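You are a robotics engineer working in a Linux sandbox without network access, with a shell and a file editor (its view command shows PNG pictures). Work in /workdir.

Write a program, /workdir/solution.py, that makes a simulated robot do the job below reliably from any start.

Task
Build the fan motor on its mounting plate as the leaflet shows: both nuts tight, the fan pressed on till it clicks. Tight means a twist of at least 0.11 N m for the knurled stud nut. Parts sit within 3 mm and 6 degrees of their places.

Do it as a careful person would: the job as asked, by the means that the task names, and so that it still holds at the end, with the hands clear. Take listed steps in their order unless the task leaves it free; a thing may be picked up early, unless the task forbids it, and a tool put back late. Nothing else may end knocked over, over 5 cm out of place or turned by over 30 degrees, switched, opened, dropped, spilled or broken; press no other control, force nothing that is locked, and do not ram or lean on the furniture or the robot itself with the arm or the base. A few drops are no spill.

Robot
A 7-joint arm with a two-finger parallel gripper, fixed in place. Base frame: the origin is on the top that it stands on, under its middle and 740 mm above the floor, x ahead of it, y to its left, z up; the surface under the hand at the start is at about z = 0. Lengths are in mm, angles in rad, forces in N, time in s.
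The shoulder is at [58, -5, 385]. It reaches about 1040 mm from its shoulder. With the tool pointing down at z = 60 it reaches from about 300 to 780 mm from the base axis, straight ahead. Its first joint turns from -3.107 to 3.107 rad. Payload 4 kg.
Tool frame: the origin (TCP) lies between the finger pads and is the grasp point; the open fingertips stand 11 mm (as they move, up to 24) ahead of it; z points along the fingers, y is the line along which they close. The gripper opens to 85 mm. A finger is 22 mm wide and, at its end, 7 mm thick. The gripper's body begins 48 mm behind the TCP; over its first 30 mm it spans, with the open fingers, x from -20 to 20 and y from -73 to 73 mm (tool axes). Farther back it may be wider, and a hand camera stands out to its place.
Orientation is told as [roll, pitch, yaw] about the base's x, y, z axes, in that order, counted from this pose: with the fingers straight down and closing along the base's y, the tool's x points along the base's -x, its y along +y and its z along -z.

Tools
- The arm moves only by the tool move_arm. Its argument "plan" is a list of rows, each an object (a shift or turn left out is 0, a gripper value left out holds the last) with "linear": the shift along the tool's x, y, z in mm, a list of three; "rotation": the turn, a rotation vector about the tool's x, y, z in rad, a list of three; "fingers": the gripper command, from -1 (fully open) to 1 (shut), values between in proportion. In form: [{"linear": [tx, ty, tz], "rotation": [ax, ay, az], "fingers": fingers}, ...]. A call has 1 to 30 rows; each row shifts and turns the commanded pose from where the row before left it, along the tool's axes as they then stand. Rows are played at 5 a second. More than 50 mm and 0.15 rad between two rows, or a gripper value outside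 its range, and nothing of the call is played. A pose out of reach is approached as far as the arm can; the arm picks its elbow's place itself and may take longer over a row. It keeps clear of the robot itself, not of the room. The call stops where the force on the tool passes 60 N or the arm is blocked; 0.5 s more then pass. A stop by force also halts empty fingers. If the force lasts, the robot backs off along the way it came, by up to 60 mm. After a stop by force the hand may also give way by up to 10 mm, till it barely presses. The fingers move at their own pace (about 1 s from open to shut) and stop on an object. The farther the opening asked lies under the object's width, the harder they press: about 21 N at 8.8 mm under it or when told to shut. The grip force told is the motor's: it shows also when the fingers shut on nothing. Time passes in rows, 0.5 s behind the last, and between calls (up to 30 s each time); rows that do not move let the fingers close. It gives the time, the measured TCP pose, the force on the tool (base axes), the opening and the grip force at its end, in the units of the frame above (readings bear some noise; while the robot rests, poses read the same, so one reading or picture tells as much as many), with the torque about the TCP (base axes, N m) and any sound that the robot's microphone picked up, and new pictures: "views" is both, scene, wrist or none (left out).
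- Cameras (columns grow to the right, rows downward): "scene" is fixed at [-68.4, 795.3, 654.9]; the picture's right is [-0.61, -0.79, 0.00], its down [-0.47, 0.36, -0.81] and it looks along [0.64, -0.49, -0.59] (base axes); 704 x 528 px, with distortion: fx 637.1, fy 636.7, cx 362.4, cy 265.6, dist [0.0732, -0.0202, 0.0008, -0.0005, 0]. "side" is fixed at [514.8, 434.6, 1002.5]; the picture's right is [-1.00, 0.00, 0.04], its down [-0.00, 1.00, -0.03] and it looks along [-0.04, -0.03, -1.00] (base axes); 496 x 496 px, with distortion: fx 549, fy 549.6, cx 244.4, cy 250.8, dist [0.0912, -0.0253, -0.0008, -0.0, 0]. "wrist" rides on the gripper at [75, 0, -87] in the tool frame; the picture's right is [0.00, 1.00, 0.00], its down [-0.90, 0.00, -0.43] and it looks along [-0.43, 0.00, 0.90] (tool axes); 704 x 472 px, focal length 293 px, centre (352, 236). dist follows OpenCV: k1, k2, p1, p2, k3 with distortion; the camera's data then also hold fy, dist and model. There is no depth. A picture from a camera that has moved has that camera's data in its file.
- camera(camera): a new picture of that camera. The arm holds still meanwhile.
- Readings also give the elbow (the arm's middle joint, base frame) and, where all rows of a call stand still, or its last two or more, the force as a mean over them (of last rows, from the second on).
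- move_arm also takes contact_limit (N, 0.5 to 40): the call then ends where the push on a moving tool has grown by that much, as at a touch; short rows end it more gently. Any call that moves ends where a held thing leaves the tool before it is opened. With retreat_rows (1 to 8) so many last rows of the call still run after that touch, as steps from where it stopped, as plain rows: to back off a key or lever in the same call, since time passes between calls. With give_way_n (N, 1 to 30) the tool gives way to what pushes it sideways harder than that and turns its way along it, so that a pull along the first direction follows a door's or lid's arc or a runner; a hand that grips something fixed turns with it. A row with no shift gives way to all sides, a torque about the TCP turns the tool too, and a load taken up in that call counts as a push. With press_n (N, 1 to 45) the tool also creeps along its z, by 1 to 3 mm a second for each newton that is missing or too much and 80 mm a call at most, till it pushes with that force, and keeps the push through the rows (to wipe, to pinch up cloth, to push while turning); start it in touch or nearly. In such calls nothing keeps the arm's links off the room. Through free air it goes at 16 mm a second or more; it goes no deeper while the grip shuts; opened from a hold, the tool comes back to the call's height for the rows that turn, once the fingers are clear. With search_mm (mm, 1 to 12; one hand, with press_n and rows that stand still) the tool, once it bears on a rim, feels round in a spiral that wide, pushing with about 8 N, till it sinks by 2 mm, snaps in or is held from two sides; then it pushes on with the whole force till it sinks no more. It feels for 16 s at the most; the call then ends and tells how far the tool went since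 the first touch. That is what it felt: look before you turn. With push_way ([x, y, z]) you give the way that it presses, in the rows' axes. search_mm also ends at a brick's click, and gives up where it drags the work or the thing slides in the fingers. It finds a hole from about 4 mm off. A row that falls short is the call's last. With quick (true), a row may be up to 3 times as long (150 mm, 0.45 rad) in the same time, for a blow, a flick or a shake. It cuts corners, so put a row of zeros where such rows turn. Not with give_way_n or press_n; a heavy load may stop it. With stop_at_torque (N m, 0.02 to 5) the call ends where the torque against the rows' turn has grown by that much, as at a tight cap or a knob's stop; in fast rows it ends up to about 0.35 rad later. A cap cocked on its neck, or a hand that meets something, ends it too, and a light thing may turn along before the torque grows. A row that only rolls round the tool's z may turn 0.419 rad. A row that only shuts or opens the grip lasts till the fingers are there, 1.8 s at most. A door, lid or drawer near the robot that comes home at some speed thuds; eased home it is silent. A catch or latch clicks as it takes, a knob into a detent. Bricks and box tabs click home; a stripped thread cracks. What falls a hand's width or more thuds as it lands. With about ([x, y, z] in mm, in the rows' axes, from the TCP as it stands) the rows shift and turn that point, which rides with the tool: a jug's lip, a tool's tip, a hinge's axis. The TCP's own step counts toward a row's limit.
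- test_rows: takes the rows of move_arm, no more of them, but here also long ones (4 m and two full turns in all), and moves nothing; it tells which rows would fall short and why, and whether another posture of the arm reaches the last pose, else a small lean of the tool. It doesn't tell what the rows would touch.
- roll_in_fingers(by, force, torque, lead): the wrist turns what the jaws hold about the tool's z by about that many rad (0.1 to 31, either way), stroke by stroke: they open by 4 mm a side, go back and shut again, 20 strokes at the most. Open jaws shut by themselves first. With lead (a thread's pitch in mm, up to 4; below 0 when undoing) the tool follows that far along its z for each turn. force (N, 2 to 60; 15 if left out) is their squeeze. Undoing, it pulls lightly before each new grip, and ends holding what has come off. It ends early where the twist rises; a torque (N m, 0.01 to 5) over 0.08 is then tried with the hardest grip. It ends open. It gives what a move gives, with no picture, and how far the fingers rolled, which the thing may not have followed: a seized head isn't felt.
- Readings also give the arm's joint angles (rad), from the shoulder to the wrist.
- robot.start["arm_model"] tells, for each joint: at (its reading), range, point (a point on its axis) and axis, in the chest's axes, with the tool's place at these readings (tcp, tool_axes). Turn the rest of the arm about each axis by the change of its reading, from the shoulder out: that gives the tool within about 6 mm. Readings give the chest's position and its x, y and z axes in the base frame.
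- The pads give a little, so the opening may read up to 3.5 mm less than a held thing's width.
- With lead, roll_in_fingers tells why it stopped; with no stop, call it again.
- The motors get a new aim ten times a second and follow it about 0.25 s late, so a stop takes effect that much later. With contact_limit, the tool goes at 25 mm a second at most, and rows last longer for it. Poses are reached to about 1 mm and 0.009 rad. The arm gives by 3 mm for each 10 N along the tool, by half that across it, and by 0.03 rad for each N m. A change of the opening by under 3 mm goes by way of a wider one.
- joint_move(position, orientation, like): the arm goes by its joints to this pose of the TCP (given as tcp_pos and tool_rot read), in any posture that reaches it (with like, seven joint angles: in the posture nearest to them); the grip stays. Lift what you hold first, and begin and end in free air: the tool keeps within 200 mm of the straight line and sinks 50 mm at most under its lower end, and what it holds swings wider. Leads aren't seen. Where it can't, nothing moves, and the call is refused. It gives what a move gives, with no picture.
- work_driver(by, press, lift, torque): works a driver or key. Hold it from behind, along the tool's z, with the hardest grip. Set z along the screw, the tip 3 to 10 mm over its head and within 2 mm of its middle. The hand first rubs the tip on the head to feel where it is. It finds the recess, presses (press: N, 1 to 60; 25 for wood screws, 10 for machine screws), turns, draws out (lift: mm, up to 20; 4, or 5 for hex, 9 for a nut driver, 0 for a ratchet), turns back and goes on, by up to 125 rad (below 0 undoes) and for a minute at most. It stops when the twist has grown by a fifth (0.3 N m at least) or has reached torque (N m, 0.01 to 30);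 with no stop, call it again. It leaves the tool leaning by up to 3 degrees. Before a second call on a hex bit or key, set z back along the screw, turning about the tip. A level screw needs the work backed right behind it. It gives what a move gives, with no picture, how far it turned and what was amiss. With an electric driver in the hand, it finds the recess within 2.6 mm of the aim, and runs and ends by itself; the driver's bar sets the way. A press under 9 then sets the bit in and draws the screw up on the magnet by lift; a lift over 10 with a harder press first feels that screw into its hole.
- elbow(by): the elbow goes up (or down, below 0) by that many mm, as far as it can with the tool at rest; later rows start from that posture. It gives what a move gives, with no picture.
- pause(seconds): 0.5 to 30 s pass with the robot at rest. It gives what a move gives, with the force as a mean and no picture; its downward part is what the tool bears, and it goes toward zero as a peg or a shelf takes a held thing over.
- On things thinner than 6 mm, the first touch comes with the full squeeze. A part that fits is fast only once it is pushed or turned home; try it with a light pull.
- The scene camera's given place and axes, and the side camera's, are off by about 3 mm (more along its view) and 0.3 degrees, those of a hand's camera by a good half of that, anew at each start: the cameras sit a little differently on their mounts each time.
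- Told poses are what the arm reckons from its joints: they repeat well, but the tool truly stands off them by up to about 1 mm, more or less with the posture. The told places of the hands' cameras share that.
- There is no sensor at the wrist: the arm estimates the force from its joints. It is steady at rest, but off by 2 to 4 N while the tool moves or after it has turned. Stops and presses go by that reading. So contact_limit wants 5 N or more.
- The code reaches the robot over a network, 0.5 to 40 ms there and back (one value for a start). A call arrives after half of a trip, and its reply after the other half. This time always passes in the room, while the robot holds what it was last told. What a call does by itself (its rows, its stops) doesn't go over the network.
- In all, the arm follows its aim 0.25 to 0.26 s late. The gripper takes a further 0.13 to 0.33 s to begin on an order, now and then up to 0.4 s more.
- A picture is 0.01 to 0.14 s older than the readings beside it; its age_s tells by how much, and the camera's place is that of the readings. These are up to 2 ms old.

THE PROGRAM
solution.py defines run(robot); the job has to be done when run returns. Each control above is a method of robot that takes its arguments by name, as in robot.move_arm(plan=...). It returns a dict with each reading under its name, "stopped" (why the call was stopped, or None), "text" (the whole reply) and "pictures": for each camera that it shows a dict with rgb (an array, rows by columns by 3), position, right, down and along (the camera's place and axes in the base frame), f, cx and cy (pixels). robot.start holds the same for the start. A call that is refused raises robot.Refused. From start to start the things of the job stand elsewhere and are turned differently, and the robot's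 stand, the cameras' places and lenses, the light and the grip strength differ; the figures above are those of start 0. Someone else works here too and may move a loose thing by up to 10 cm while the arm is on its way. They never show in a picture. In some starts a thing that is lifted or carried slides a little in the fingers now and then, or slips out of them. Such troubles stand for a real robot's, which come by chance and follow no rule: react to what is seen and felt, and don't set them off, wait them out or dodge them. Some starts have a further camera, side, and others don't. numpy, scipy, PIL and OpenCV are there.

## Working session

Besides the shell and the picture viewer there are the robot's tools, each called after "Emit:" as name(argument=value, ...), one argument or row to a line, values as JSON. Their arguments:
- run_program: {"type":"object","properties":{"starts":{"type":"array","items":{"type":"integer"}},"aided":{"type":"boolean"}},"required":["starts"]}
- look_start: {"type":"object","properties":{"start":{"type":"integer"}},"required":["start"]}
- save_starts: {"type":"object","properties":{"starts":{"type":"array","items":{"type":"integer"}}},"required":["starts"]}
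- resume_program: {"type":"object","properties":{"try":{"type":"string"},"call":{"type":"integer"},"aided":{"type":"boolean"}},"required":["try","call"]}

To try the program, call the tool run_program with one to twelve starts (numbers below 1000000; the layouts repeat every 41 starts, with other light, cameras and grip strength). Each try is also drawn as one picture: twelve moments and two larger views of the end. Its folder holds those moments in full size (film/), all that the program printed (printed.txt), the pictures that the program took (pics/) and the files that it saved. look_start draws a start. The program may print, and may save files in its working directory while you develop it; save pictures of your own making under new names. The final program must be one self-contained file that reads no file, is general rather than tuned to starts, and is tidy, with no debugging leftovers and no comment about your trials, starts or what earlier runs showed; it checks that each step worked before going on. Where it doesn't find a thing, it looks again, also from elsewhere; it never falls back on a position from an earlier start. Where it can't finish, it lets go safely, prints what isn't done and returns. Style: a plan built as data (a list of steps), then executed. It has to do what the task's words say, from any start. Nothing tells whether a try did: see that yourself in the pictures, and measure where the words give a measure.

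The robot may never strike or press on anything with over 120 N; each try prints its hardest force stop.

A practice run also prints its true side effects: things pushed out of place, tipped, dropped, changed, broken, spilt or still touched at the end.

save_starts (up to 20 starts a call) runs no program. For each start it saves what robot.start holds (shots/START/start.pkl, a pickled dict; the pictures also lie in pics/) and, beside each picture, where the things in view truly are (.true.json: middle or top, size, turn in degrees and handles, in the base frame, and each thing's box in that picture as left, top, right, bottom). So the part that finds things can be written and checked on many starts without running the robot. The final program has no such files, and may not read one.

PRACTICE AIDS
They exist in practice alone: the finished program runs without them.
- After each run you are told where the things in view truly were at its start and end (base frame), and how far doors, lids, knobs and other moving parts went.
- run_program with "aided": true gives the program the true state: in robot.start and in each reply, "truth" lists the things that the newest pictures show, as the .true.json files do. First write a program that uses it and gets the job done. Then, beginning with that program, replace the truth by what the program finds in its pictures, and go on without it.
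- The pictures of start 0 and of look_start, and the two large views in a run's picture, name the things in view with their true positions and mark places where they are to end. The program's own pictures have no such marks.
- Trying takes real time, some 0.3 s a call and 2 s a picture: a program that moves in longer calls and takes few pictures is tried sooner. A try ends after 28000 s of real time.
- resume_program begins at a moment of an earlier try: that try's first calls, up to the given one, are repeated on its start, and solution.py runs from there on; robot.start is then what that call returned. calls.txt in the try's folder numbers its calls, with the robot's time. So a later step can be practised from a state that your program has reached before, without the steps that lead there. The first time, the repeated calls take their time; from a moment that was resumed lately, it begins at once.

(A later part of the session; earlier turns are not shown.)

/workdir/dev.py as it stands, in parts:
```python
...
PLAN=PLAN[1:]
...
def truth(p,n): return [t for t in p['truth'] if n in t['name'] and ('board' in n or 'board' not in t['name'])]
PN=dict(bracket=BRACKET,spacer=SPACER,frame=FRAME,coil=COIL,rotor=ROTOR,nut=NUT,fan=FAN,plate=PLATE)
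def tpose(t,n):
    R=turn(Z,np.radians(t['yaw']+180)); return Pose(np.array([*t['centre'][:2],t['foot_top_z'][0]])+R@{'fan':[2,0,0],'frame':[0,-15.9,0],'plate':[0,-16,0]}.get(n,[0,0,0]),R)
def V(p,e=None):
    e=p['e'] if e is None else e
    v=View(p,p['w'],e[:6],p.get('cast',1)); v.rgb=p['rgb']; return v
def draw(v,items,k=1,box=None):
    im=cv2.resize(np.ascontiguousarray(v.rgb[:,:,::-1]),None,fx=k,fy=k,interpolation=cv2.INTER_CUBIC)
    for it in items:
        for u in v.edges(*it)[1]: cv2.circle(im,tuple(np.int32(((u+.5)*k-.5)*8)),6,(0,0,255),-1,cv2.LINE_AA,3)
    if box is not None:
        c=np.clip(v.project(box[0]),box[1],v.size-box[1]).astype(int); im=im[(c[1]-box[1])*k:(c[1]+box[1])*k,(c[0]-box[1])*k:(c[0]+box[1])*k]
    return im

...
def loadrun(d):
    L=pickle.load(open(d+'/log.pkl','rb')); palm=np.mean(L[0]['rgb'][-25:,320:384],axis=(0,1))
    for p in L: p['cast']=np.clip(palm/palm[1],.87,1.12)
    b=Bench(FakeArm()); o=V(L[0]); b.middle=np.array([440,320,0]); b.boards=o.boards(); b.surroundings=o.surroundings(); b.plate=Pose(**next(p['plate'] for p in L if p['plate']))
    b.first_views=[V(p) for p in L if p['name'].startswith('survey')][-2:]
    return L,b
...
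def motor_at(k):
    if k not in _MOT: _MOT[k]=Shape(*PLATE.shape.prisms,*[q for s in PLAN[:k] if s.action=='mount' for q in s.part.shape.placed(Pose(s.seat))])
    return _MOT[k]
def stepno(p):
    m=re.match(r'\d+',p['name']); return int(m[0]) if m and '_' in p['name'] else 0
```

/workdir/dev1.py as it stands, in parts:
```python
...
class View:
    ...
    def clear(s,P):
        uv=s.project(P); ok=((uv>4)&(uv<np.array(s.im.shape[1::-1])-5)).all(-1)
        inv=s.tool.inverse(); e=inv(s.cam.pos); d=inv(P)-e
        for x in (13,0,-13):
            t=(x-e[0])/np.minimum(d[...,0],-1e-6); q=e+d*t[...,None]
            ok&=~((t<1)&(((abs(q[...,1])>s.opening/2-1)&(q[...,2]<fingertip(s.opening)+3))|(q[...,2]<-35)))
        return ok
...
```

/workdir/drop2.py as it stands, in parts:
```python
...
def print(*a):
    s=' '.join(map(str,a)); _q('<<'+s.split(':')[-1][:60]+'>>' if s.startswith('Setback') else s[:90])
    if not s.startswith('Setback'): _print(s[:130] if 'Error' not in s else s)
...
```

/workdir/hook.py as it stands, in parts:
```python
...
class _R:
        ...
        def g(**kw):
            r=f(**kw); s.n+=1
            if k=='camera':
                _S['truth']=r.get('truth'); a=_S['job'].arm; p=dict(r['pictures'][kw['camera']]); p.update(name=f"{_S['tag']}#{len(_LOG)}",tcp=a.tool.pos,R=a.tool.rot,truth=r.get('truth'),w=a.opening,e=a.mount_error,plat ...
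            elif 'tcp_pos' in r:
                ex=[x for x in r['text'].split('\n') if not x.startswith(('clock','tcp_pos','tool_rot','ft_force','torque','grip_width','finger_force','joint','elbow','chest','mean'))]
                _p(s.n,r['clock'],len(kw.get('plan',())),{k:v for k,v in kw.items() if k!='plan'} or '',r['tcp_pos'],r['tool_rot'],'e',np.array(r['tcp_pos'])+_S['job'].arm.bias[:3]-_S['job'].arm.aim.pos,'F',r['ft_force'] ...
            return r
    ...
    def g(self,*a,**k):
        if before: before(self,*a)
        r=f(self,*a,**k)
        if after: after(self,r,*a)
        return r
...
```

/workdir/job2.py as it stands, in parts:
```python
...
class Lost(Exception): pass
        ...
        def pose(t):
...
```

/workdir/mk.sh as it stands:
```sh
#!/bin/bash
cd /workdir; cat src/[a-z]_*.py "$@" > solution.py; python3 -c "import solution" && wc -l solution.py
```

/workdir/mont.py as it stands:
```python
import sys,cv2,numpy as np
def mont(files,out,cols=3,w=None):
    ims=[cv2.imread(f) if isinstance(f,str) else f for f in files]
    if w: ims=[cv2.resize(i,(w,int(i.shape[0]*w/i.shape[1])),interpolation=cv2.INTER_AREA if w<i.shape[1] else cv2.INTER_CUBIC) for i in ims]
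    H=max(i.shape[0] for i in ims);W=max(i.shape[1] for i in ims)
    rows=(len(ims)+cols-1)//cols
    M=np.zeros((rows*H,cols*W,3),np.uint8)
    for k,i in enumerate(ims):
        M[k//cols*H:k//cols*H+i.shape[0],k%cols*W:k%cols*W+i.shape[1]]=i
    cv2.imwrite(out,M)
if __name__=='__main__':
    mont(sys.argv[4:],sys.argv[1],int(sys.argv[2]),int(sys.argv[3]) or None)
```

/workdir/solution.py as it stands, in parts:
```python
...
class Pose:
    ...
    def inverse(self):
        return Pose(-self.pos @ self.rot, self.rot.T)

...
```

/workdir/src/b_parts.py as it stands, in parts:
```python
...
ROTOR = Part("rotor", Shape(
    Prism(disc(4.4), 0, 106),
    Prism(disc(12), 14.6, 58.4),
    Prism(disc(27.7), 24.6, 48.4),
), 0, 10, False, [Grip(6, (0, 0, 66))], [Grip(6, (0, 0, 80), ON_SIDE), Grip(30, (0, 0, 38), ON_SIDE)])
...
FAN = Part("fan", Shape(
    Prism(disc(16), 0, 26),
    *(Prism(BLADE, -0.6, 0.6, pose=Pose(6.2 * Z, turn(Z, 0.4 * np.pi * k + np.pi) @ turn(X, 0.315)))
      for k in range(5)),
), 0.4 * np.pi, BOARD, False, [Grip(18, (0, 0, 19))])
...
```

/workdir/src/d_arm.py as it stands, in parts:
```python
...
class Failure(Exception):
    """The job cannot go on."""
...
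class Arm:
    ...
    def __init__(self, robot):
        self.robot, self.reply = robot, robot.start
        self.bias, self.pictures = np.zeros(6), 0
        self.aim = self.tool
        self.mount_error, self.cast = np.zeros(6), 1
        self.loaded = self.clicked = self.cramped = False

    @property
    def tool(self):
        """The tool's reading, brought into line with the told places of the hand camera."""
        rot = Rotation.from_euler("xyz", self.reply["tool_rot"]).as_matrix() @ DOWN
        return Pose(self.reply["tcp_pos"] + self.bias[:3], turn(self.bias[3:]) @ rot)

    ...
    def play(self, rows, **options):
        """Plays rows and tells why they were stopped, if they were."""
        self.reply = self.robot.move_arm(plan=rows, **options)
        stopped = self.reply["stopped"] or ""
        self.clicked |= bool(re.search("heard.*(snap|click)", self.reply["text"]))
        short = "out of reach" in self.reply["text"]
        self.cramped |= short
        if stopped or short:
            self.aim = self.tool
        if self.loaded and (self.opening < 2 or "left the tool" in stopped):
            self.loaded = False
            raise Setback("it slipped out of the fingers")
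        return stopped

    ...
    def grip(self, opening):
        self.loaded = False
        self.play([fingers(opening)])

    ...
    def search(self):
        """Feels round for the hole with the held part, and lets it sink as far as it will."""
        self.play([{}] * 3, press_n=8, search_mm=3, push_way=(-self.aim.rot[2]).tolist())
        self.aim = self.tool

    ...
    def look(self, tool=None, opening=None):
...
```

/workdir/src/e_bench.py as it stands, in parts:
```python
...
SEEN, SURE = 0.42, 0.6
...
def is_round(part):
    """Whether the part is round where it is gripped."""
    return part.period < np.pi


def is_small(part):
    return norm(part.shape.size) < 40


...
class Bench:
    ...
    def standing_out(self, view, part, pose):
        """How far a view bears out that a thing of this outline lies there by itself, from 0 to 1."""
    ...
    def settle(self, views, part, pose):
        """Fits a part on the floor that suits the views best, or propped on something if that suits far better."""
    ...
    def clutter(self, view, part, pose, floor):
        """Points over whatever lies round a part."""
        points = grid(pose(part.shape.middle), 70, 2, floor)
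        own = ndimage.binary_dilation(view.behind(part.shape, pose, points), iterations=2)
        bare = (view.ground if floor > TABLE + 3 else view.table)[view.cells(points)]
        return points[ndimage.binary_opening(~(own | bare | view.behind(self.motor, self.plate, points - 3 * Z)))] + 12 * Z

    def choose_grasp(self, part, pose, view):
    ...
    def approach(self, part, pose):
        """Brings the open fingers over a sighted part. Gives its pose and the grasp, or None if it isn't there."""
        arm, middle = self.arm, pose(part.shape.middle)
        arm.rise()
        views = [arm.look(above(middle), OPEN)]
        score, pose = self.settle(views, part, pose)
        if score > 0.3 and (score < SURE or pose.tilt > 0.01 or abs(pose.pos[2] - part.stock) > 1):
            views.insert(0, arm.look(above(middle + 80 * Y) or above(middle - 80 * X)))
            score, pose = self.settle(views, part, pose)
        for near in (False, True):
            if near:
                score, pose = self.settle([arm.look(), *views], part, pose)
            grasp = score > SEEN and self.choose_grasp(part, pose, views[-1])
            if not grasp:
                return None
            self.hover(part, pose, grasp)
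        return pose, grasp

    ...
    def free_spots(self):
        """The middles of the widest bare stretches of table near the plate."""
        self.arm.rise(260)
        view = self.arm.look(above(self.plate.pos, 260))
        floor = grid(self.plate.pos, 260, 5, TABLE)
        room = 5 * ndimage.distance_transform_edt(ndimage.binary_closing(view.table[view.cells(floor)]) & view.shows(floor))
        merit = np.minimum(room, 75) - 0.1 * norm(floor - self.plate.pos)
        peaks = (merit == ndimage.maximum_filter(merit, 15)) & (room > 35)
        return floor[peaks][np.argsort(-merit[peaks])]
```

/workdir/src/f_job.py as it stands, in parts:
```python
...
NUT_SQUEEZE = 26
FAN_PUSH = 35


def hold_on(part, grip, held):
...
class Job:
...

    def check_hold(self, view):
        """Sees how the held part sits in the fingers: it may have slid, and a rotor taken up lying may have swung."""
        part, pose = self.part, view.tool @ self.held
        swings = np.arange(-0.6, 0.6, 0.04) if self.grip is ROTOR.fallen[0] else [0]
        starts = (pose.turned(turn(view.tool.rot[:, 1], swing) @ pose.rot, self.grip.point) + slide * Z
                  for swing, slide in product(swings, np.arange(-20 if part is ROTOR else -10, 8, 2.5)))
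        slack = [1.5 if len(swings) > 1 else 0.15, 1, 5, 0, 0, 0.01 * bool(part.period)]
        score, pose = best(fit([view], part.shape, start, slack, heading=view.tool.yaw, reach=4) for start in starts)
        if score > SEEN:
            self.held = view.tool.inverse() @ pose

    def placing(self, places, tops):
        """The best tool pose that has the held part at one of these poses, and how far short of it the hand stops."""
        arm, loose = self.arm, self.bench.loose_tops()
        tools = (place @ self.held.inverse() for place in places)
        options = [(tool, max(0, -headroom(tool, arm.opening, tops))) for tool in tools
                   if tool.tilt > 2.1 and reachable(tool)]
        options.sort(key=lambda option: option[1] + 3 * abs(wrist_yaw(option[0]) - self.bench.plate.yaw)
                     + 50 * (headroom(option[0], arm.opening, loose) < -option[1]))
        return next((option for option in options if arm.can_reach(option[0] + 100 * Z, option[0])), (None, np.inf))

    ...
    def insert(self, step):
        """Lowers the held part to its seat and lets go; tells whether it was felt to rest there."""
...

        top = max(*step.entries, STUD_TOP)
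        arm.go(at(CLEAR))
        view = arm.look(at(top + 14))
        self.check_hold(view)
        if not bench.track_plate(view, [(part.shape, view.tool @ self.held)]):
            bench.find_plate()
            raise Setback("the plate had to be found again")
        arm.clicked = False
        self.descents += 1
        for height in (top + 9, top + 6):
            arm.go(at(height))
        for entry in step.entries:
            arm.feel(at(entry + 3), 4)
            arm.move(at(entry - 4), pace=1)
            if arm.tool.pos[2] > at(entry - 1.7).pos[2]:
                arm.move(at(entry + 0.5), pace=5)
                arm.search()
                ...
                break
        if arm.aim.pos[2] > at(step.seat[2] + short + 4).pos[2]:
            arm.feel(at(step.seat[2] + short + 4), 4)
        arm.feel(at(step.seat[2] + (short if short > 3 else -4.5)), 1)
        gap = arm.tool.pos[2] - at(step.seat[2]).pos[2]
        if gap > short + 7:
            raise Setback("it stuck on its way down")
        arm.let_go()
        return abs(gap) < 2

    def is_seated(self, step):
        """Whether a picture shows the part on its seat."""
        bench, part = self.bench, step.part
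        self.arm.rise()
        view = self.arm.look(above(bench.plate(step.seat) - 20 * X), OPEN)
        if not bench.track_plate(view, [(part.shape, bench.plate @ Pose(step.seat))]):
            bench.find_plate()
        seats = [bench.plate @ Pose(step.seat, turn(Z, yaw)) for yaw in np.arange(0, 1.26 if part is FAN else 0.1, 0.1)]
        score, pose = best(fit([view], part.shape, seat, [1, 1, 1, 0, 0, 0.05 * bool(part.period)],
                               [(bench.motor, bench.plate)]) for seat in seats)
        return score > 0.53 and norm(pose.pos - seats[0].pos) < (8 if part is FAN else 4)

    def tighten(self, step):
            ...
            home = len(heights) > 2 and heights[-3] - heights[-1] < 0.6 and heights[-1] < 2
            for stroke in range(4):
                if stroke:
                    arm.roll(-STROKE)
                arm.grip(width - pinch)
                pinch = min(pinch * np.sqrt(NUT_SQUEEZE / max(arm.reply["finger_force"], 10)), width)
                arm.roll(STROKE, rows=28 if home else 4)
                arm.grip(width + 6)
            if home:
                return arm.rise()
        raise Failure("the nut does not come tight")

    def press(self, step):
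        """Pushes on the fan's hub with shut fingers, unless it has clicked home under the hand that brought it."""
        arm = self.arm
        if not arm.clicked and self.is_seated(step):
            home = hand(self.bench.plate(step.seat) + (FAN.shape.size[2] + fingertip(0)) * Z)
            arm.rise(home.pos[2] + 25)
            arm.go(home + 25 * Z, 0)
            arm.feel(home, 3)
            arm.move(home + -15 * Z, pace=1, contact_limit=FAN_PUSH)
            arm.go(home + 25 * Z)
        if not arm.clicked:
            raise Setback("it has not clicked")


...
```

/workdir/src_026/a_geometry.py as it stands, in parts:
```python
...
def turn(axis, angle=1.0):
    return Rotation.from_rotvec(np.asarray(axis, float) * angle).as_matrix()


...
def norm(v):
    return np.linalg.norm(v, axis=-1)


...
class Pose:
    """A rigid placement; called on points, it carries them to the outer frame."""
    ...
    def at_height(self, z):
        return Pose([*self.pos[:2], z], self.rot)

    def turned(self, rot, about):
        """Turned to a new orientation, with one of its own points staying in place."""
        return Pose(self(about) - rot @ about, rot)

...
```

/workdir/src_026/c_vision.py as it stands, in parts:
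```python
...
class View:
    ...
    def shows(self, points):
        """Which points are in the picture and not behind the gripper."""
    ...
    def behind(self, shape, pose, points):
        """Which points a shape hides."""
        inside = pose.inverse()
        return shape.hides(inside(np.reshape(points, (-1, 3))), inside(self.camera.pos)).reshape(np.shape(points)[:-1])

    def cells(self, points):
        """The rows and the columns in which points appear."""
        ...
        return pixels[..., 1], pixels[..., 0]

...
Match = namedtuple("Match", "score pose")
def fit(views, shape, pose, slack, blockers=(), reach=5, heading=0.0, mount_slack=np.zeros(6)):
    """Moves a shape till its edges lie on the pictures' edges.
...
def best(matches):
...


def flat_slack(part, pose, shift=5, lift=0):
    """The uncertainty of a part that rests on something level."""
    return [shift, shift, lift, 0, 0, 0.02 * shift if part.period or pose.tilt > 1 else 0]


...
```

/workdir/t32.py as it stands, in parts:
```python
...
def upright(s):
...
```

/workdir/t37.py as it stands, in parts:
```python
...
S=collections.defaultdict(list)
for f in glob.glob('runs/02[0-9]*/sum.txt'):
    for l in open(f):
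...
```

```bash
cd /workdir && python3 - <<'E'
def sub(p,a,b):
    s=open(p).read(); assert s.count(a)==1,(p,a); open(p,'w').write(s.replace(a,b))
sub('src/f_job.py','return abs(gap) < 2\n','return abs(gap) < 2.5\n')
sub('src/f_job.py','''        return score > 0.53 and norm(pose.pos - seats[0].pos) < (8 if part is FAN else 4)''','''        near = norm(pose.pos - seats[0].pos) < (8 if part is FAN else 4)
        return near and score > (0.58 if is_small(part) else 0.45)''')
E
grep -E "^[0-9]+ [0-9]+[a-z]+ A0\.([0-4][0-9]|5[0-4])" runs/02[1-7]*/sum.txt | awk -F: '{split($2,a," "); print $1, a[1], a[2], a[3], a[4], a[5], a[6]}' | python3 -c "
import sys
for l in sys.stdin:
    f,t,tag,*r=l.split()
    first=next(x for x in open(f) if len(x.split())>1 and x.split()[1]==tag)
    if first.split()[0]==t: print(f[5:-8],tag,*r)
"; grep -E "H0\.[23]|P0\.[0-5]" runs/02[1-7]*/sum.txt | sed 's/\/sum.txt//' | cut -c6-150
```

```text
021_start15 13fan A0.50(-74.7 -23.0 0.0)
021_start34 4coil A0.53(-0.2 -1.0 0.0) H0.77(0.5
025_start53 7spacer A0.53(0.5 0.7 -0.5)T89 DROP[342
026_start63 0bracket A0.49(-0.1 0.3 0.0) H0.68(-0.1
027_start82 1spacer A0.49(0.4 -0.6 0.0) H0.89(0.2
021_start34:1096 13fan A0.81(0.3 -1.4 0.0) H0.79(0.1 -0.5 0.5)s-1.4 P0.49(-0.1 -1.1
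024_start44:508 5rotor H0.38(1.1 0.1 -4.1)s0.0 P0.69(1.9 0.2 SEARCH << it does not go onto its place.>>
025_start53:487 7spacer A0.51(1.4 4.3 -0.5)T89 short3.6 H0.49(1.4 0.3 -0.8)s0.0 P0.54(0.0 0.7 F0  P0.78(0.8 1.2 S0.83 -0.2
025_start58:110 1spacer P0.87(-0.6 -0.3 S0.47 -0.2 A0.54(-1.3 -0.2 -0.5)T89 short1.7 H0.39(-1.0 -1.4 -0.5)s0.0 P0.80(0.4 -1.0 SEARCH F1 
026_start67:245 5rotor A0.73(0.3 0.6 -0.0) H0.29(-0.2 0.5 6.7)s0.0 P0.79(0.0 1.0 SEARCH
026_start67:395 8bracket A0.69(-1.0 1.0 0.0) H0.36(-0.0 -0.0 1.5)s0.0 P0.82(0.1 0.6 F1 
026_start69:1046 13fan A0.74(-0.4 0.3 0.0) H0.36(-1.3 -0.7 1.3)s0.0 P0.79(-0.1 -0.1 F0  P0.80(-0.3 0.4 S0.75 0.2
027_start75:257 5rotor A0.53(1.1 0.2 0.5)T89 H0.76(1.3 -0.3 1.7)s14.8 P0.55(1.5 -0.6 F1  The motor is built: both nuts are tight and the fan has 
027_start81:330 5rotor H0.60(3.6 -2.2 -0.5)s-0.1 P0.59(-2.5 -2.2 SEARCH << it stuck on its way down.>>
027_start82:387 5rotor A0.48(-0.5 -0.9 -1.5)T89 H0.81(0.4 -0.7 0.2)s-0.0 P0.48(-0.1 -0.5 << the plate had to be found again.>>
```

```bash
cd /workdir && cat > t39.py <<'E'
from dev import *
ims=[]
for d,tag,k in (('026_start63','0bracket',1),('027_start82','1spacer',1),('026_start67','8bracket',2),('026_start69','13fan',2)):
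    L,b=loadrun('runs/'+d); P=[p for p in L if p['name'].startswith(tag)]; n=tag.lstrip('0123456789'); part=PN[n]; b.motor=motor_at(stepno(P[0]))
    Q=[p for p in P if p['w']<70]; p=Q[k-1]; v=V(p); t=min(truth(p,n),key=lambda t:norm(t['centre']-p['tcp']))
    if k==1:
        vs=[v]+[V(q) for q in P[:P.index(p) if 0 else [q is p for q in P].index(True)]][::-1]
        m=b.settle(vs,part,tpose(t,n)); print(d,len(vs),m.score,[round(fit([x],part.shape,m.pose,flat_slack(part,m.pose)).score,2) for x in vs],b.standing_out(vs[-1],part,m.pose))
        for x in (vs[0],vs[-1]): ims.append(cv2.resize(draw(x,[(part.shape,m.pose)],4,(m.pose.pos,80 if n=='bracket' else 30)),(440,440)))
    else:
        pose=v.tool@Pose(**p['held']); print(d,pose.pos,t)
        ims.append(cv2.resize(draw(v,[(part.shape,pose.at_height(t['foot_top_z'][0]))],2,(pose.pos,130)),(440,440)))
cv2.imwrite('v/a.png',np.vstack([np.hstack(ims[:3]),np.hstack(ims[3:])]))
E
python3 t39.py
```

```text
026_start63 2 0.5035155337700105 [np.float64(0.79), np.float64(0.84)] 1
027_start82 2 0.49518264640225484 [np.float64(0.89), np.float64(0.9)] 1
026_start67 [440.88 304.33 139.9 ] {'name': 'bearing bracket', 'centre': [441.0, 304.0, 143.0], 'size': [74.0, 24.0, 8.0], 'yaw': 180.0, 'tilt': 4, 'foot_top_z': [136.0, 150.0]}
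026_start69 [438.97 304.96 139.27] {'name': 'fan', 'centre': [438.0, 305.0, 149.0], 'size': [80.0, 82.0, 26.0], 'yaw': -175.0, 'tilt': 1, 'foot_top_z': [136.0, 162.0]}
```

View /workdir/v/a.png

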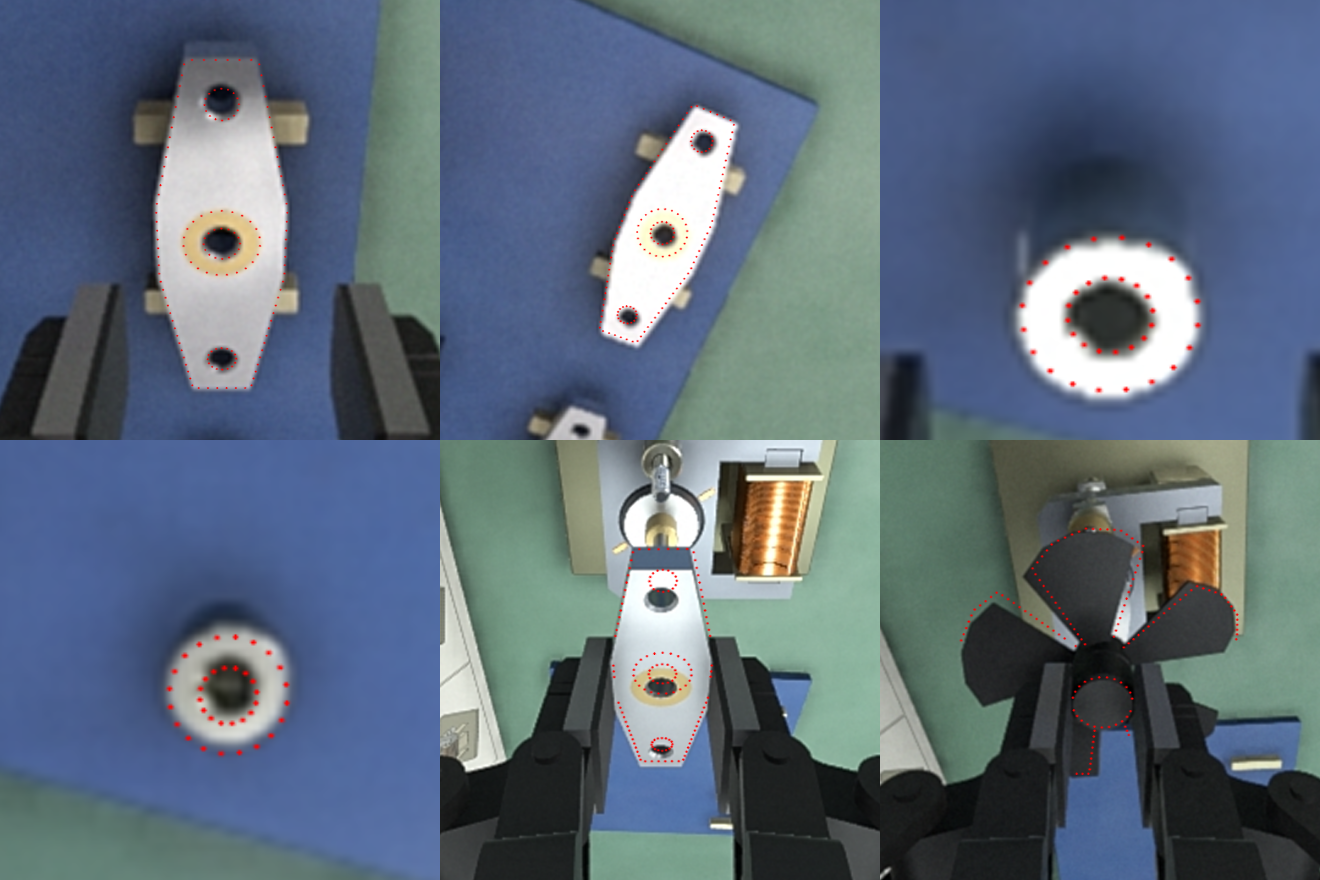

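```bash
cd /workdir && cat > t40.py <<'E'
from dev import *
from multiprocessing import Pool
def f(d):
    L,b=loadrun(d); out=[]
    for i,p in enumerate(L):
        if not p['name'][0].isdigit() or 'mount' not in p['name']: continue
        part=PLAN[stepno(p)].part; g=part.upright[0]
        if is_small(part) or abs(p['w']-g.width)>2: continue
        v=V(p); pose=v.tool@Pose(**p['held']); R={}
        t=min(truth(p,part.name.split()[-1]),key=lambda t:norm(t['centre']-p['tcp'])); t0=time.time()
        for sw in (-.12,-.06,0,.06,.12):
            st=pose.turned(turn(v.tool.rot[:,1],sw)@pose.rot,g.point)
            R[sw]=best(fit([v],part.shape,st+sl*Z,[1.5 if sw else .15,1,5,0,0,.1 if part is FAN else .01*bool(part.period)],heading=v.tool.yaw,reach=4) for sl in np.arange(-20 if part is ROTOR else -10,8,2.5))
        k=max((k for k in R if k),key=lambda k:R[k].score)
        out.append('%s %d%+d(%.0f/%d)'%(p['name'].split('_')[0][:3],R[0].score*100,(R[k].score-R[0].score)*100,np.degrees(k),t['tilt']))
    return d[-2:],out
if __name__=='__main__':
    for r in Pool(2).map(f,sorted(glob.glob('runs/026*'))): print(r[0],*r[1])
E
time python3 t40.py
```

```text
59 0br 70-7(-3/0) 3fr 71-19(-3/0) 4co 62+4(-3/0) 5ro 77+11(3/0) 8br 65-5(-3/0) 13f 71-11(-3/0)
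60 0br 68-7(-3/1) 3fr 66-21(-3/0) 4co 59+10(3/0) 5ro 84-4(3/0) 8br 66-7(-3/0) 13f 71-1(-3/0)
61 0br 68-7(-3/0) 3fr 75-21(-3/0) 4co 64+4(3/0) 5ro 82-1(3/0) 8br 66-8(-3/0) 13f 70-5(-3/0)
62 0br 71-10(-3/0) 3fr 71-20(-3/0) 4co 75-9(3/0) 5ro 51+19(3/2) 8br 69-12(-3/0) 13f 77-7(-3/0)
63 0br 67-6(-3/0) 3fr 65-12(-3/0) 4co 68-4(3/0) 5ro 68+14(3/0) 8br 67-11(-3/0) 13f 63-1(-3/1)
64 0br 72-11(-3/0) 3fr 75-22(-3/0) 4co 76-12(3/0) 5ro 71+9(3/0) 8br 69-11(-3/0) 13f 67-6(-3/0)
65 0br 71-7(-3/0) 3fr 72-18(-3/0) 4co 77-6(3/0) 5ro 72+8(3/0) 8br 69-11(-3/0) 13f 67-5(-3/1)
66 0br 71-7(-3/0) 3fr 73-21(-3/0) 4co 78-11(3/0) 5ro 64+13(3/0) 8br 70-13(-3/0) 13f 68-4(-3/0)
67 0br 70-8(-3/0) 3fr 72-18(-3/0) 4co 76-7(3/0) 5ro 74-2(3/0) 5ro 53+30(-3/2) 8br 35+37(3/4) 13f 76-12(-3/0)
68 0br 75-10(-3/0) 3fr 75-26(-3/1) 4co 74-10(3/0) 5ro 63+17(3/0) 8br 77-16(-3/0) 13f 73-7(-3/0)
69 0br 71-3(-3/0) 3fr 75-20(-3/0) 4co 74-6(3/0) 5ro 70+4(-3/0) 8br 73-8(-3/0) 13f 72-6(-3/1)
70 0br 66-2(-3/0) 3fr 71-23(-3/0) 4co 66+0(3/0) 5ro 70+9(3/0) 8br 72-12(-3/0) 13f 63+3(-3/0)
real	0m21.052s
user	0m38.645s
sys	0m1.014s
```

```bash
cd /workdir && python3 - <<'E'
def sub(p,a,b):
    s=open(p).read(); assert s.count(a)==1,(p,a); open(p,'w').write(s.replace(a,b))
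s=open('src/f_job.py').read()
a=s.index("    def check_hold"); b=s.index("    def placing")
s=s[:a]+'''    def check_hold(self, view):
        """Sees how the held part sits in the fingers, in which it may have slid and swung."""
        part, gripped = self.part, view.tool @ self.held
        swings = 15 if self.grip is ROTOR.fallen[0] else 0 if is_round(part) else 3
        slides, matches = np.arange(-20 if part is ROTOR else -10, 8, 2.5), []
        for swing, slide in product(0.04 * np.arange(-swings, swings + 1), slides):
            start = gripped.turned(turn(view.tool.rot[:, 1], swing) @ gripped.rot, self.grip.point) + slide * Z
            slack = [1.5 if swing else 0.15, 1, 5, 0, 0, 0.1 if part is FAN else 0.01 * bool(part.period)]
            score, pose = fit([view], part.shape, start, slack, heading=view.tool.yaw, reach=4)
            matches.append(Match(score - 0.15 * bool(swing), pose))
        score, pose = best(matches)
        if score > SEEN:
            self.held = view.tool.inverse() @ pose

'''+s[b:]
open('src/f_job.py','w').write(s)
sub('src/f_job.py','        arm.clicked = False\n','        arm.heard.clear()\n')
sub('src/f_job.py','''        if not arm.clicked and self.is_seated(step):''','''        if not arm.heard & CLICKS and self.is_seated(step):''')
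sub('src/f_job.py','''        if not arm.clicked:''','''        if not arm.heard & CLICKS:''')
sub('src/f_job.py','FAN_PUSH = 35\n','FAN_PUSH = 35\nCLICKS = {"click", "snap"}\n')
sub('src/f_job.py','''            if home:
''','''            if "crack" in arm.heard:
                raise Failure("the thread has stripped")
            if home:
''')
sub('src/d_arm.py','''        self.loaded = self.clicked = self.cramped = False
''','''        self.loaded = self.cramped = False
        self.heard = set()
''')
sub('src/d_arm.py','''        self.clicked |= bool(re.search("heard.*(snap|click)", self.reply["text"]))
''','''        for sounds in re.findall("heard:(.*)", self.reply["text"]):
            self.heard.update(re.findall("[a-z]+", sounds))
''')
sub('src/e_bench.py','''                score, pose = self.settle([arm.look(), *views], part, pose)
''','''                views.insert(0, arm.look())
                score, pose = self.settle(views, part, pose)
                score = max(score, fit(views[:1], part.shape, pose, flat_slack(part, pose, 1), reach=3).score)
''')
sub('src/e_bench.py','''        return points[ndimage.binary_opening(~(own | bare | view.behind(self.motor, self.plate, points - 3 * Z)))] + 12 * Z
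''','''        motor = view.behind(self.motor, self.plate, points - 3 * Z)
        return points[ndimage.binary_opening(~(own | bare | motor))] + 12 * Z
''')
sub('src/e_bench.py','''        room = 5 * ndimage.distance_transform_edt(ndimage.binary_closing(view.table[view.cells(floor)]) & view.shows(floor))
''','''        bare = ndimage.binary_closing(view.table[view.cells(floor)]) & view.shows(floor)
        room = 5 * ndimage.distance_transform_edt(bare)
''')
sub('src/c_vision.py','''def flat_slack(part, pose, shift=5, lift=0):''','''def flat_slack(part, pose, shift=5):''')
sub('src/c_vision.py','[shift, shift, lift, 0, 0,','[shift, shift, 0, 0, 0,')
E
./mk.sh; awk 'length>120{print FILENAME": "FNR}' solution.py; python3 -m pyflakes solution.py 2>&1 | head; grep -h -o "heard[^']*" runs/02[4-7]*/trace.txt | sort | uniq -c; ./mk.sh hook.py
```

```text
1260 solution.py
python3.13: No module named pyflakes
     21 heard: snap
     62 heard: thud
      4 heard: thud, thud
      1 heard: thud, thud, thud, thud
1325 solution.py
```

```bash
cd /workdir && ./mk.sh && cp solution.py clean_028.py
```

```text
1260 solution.py
```

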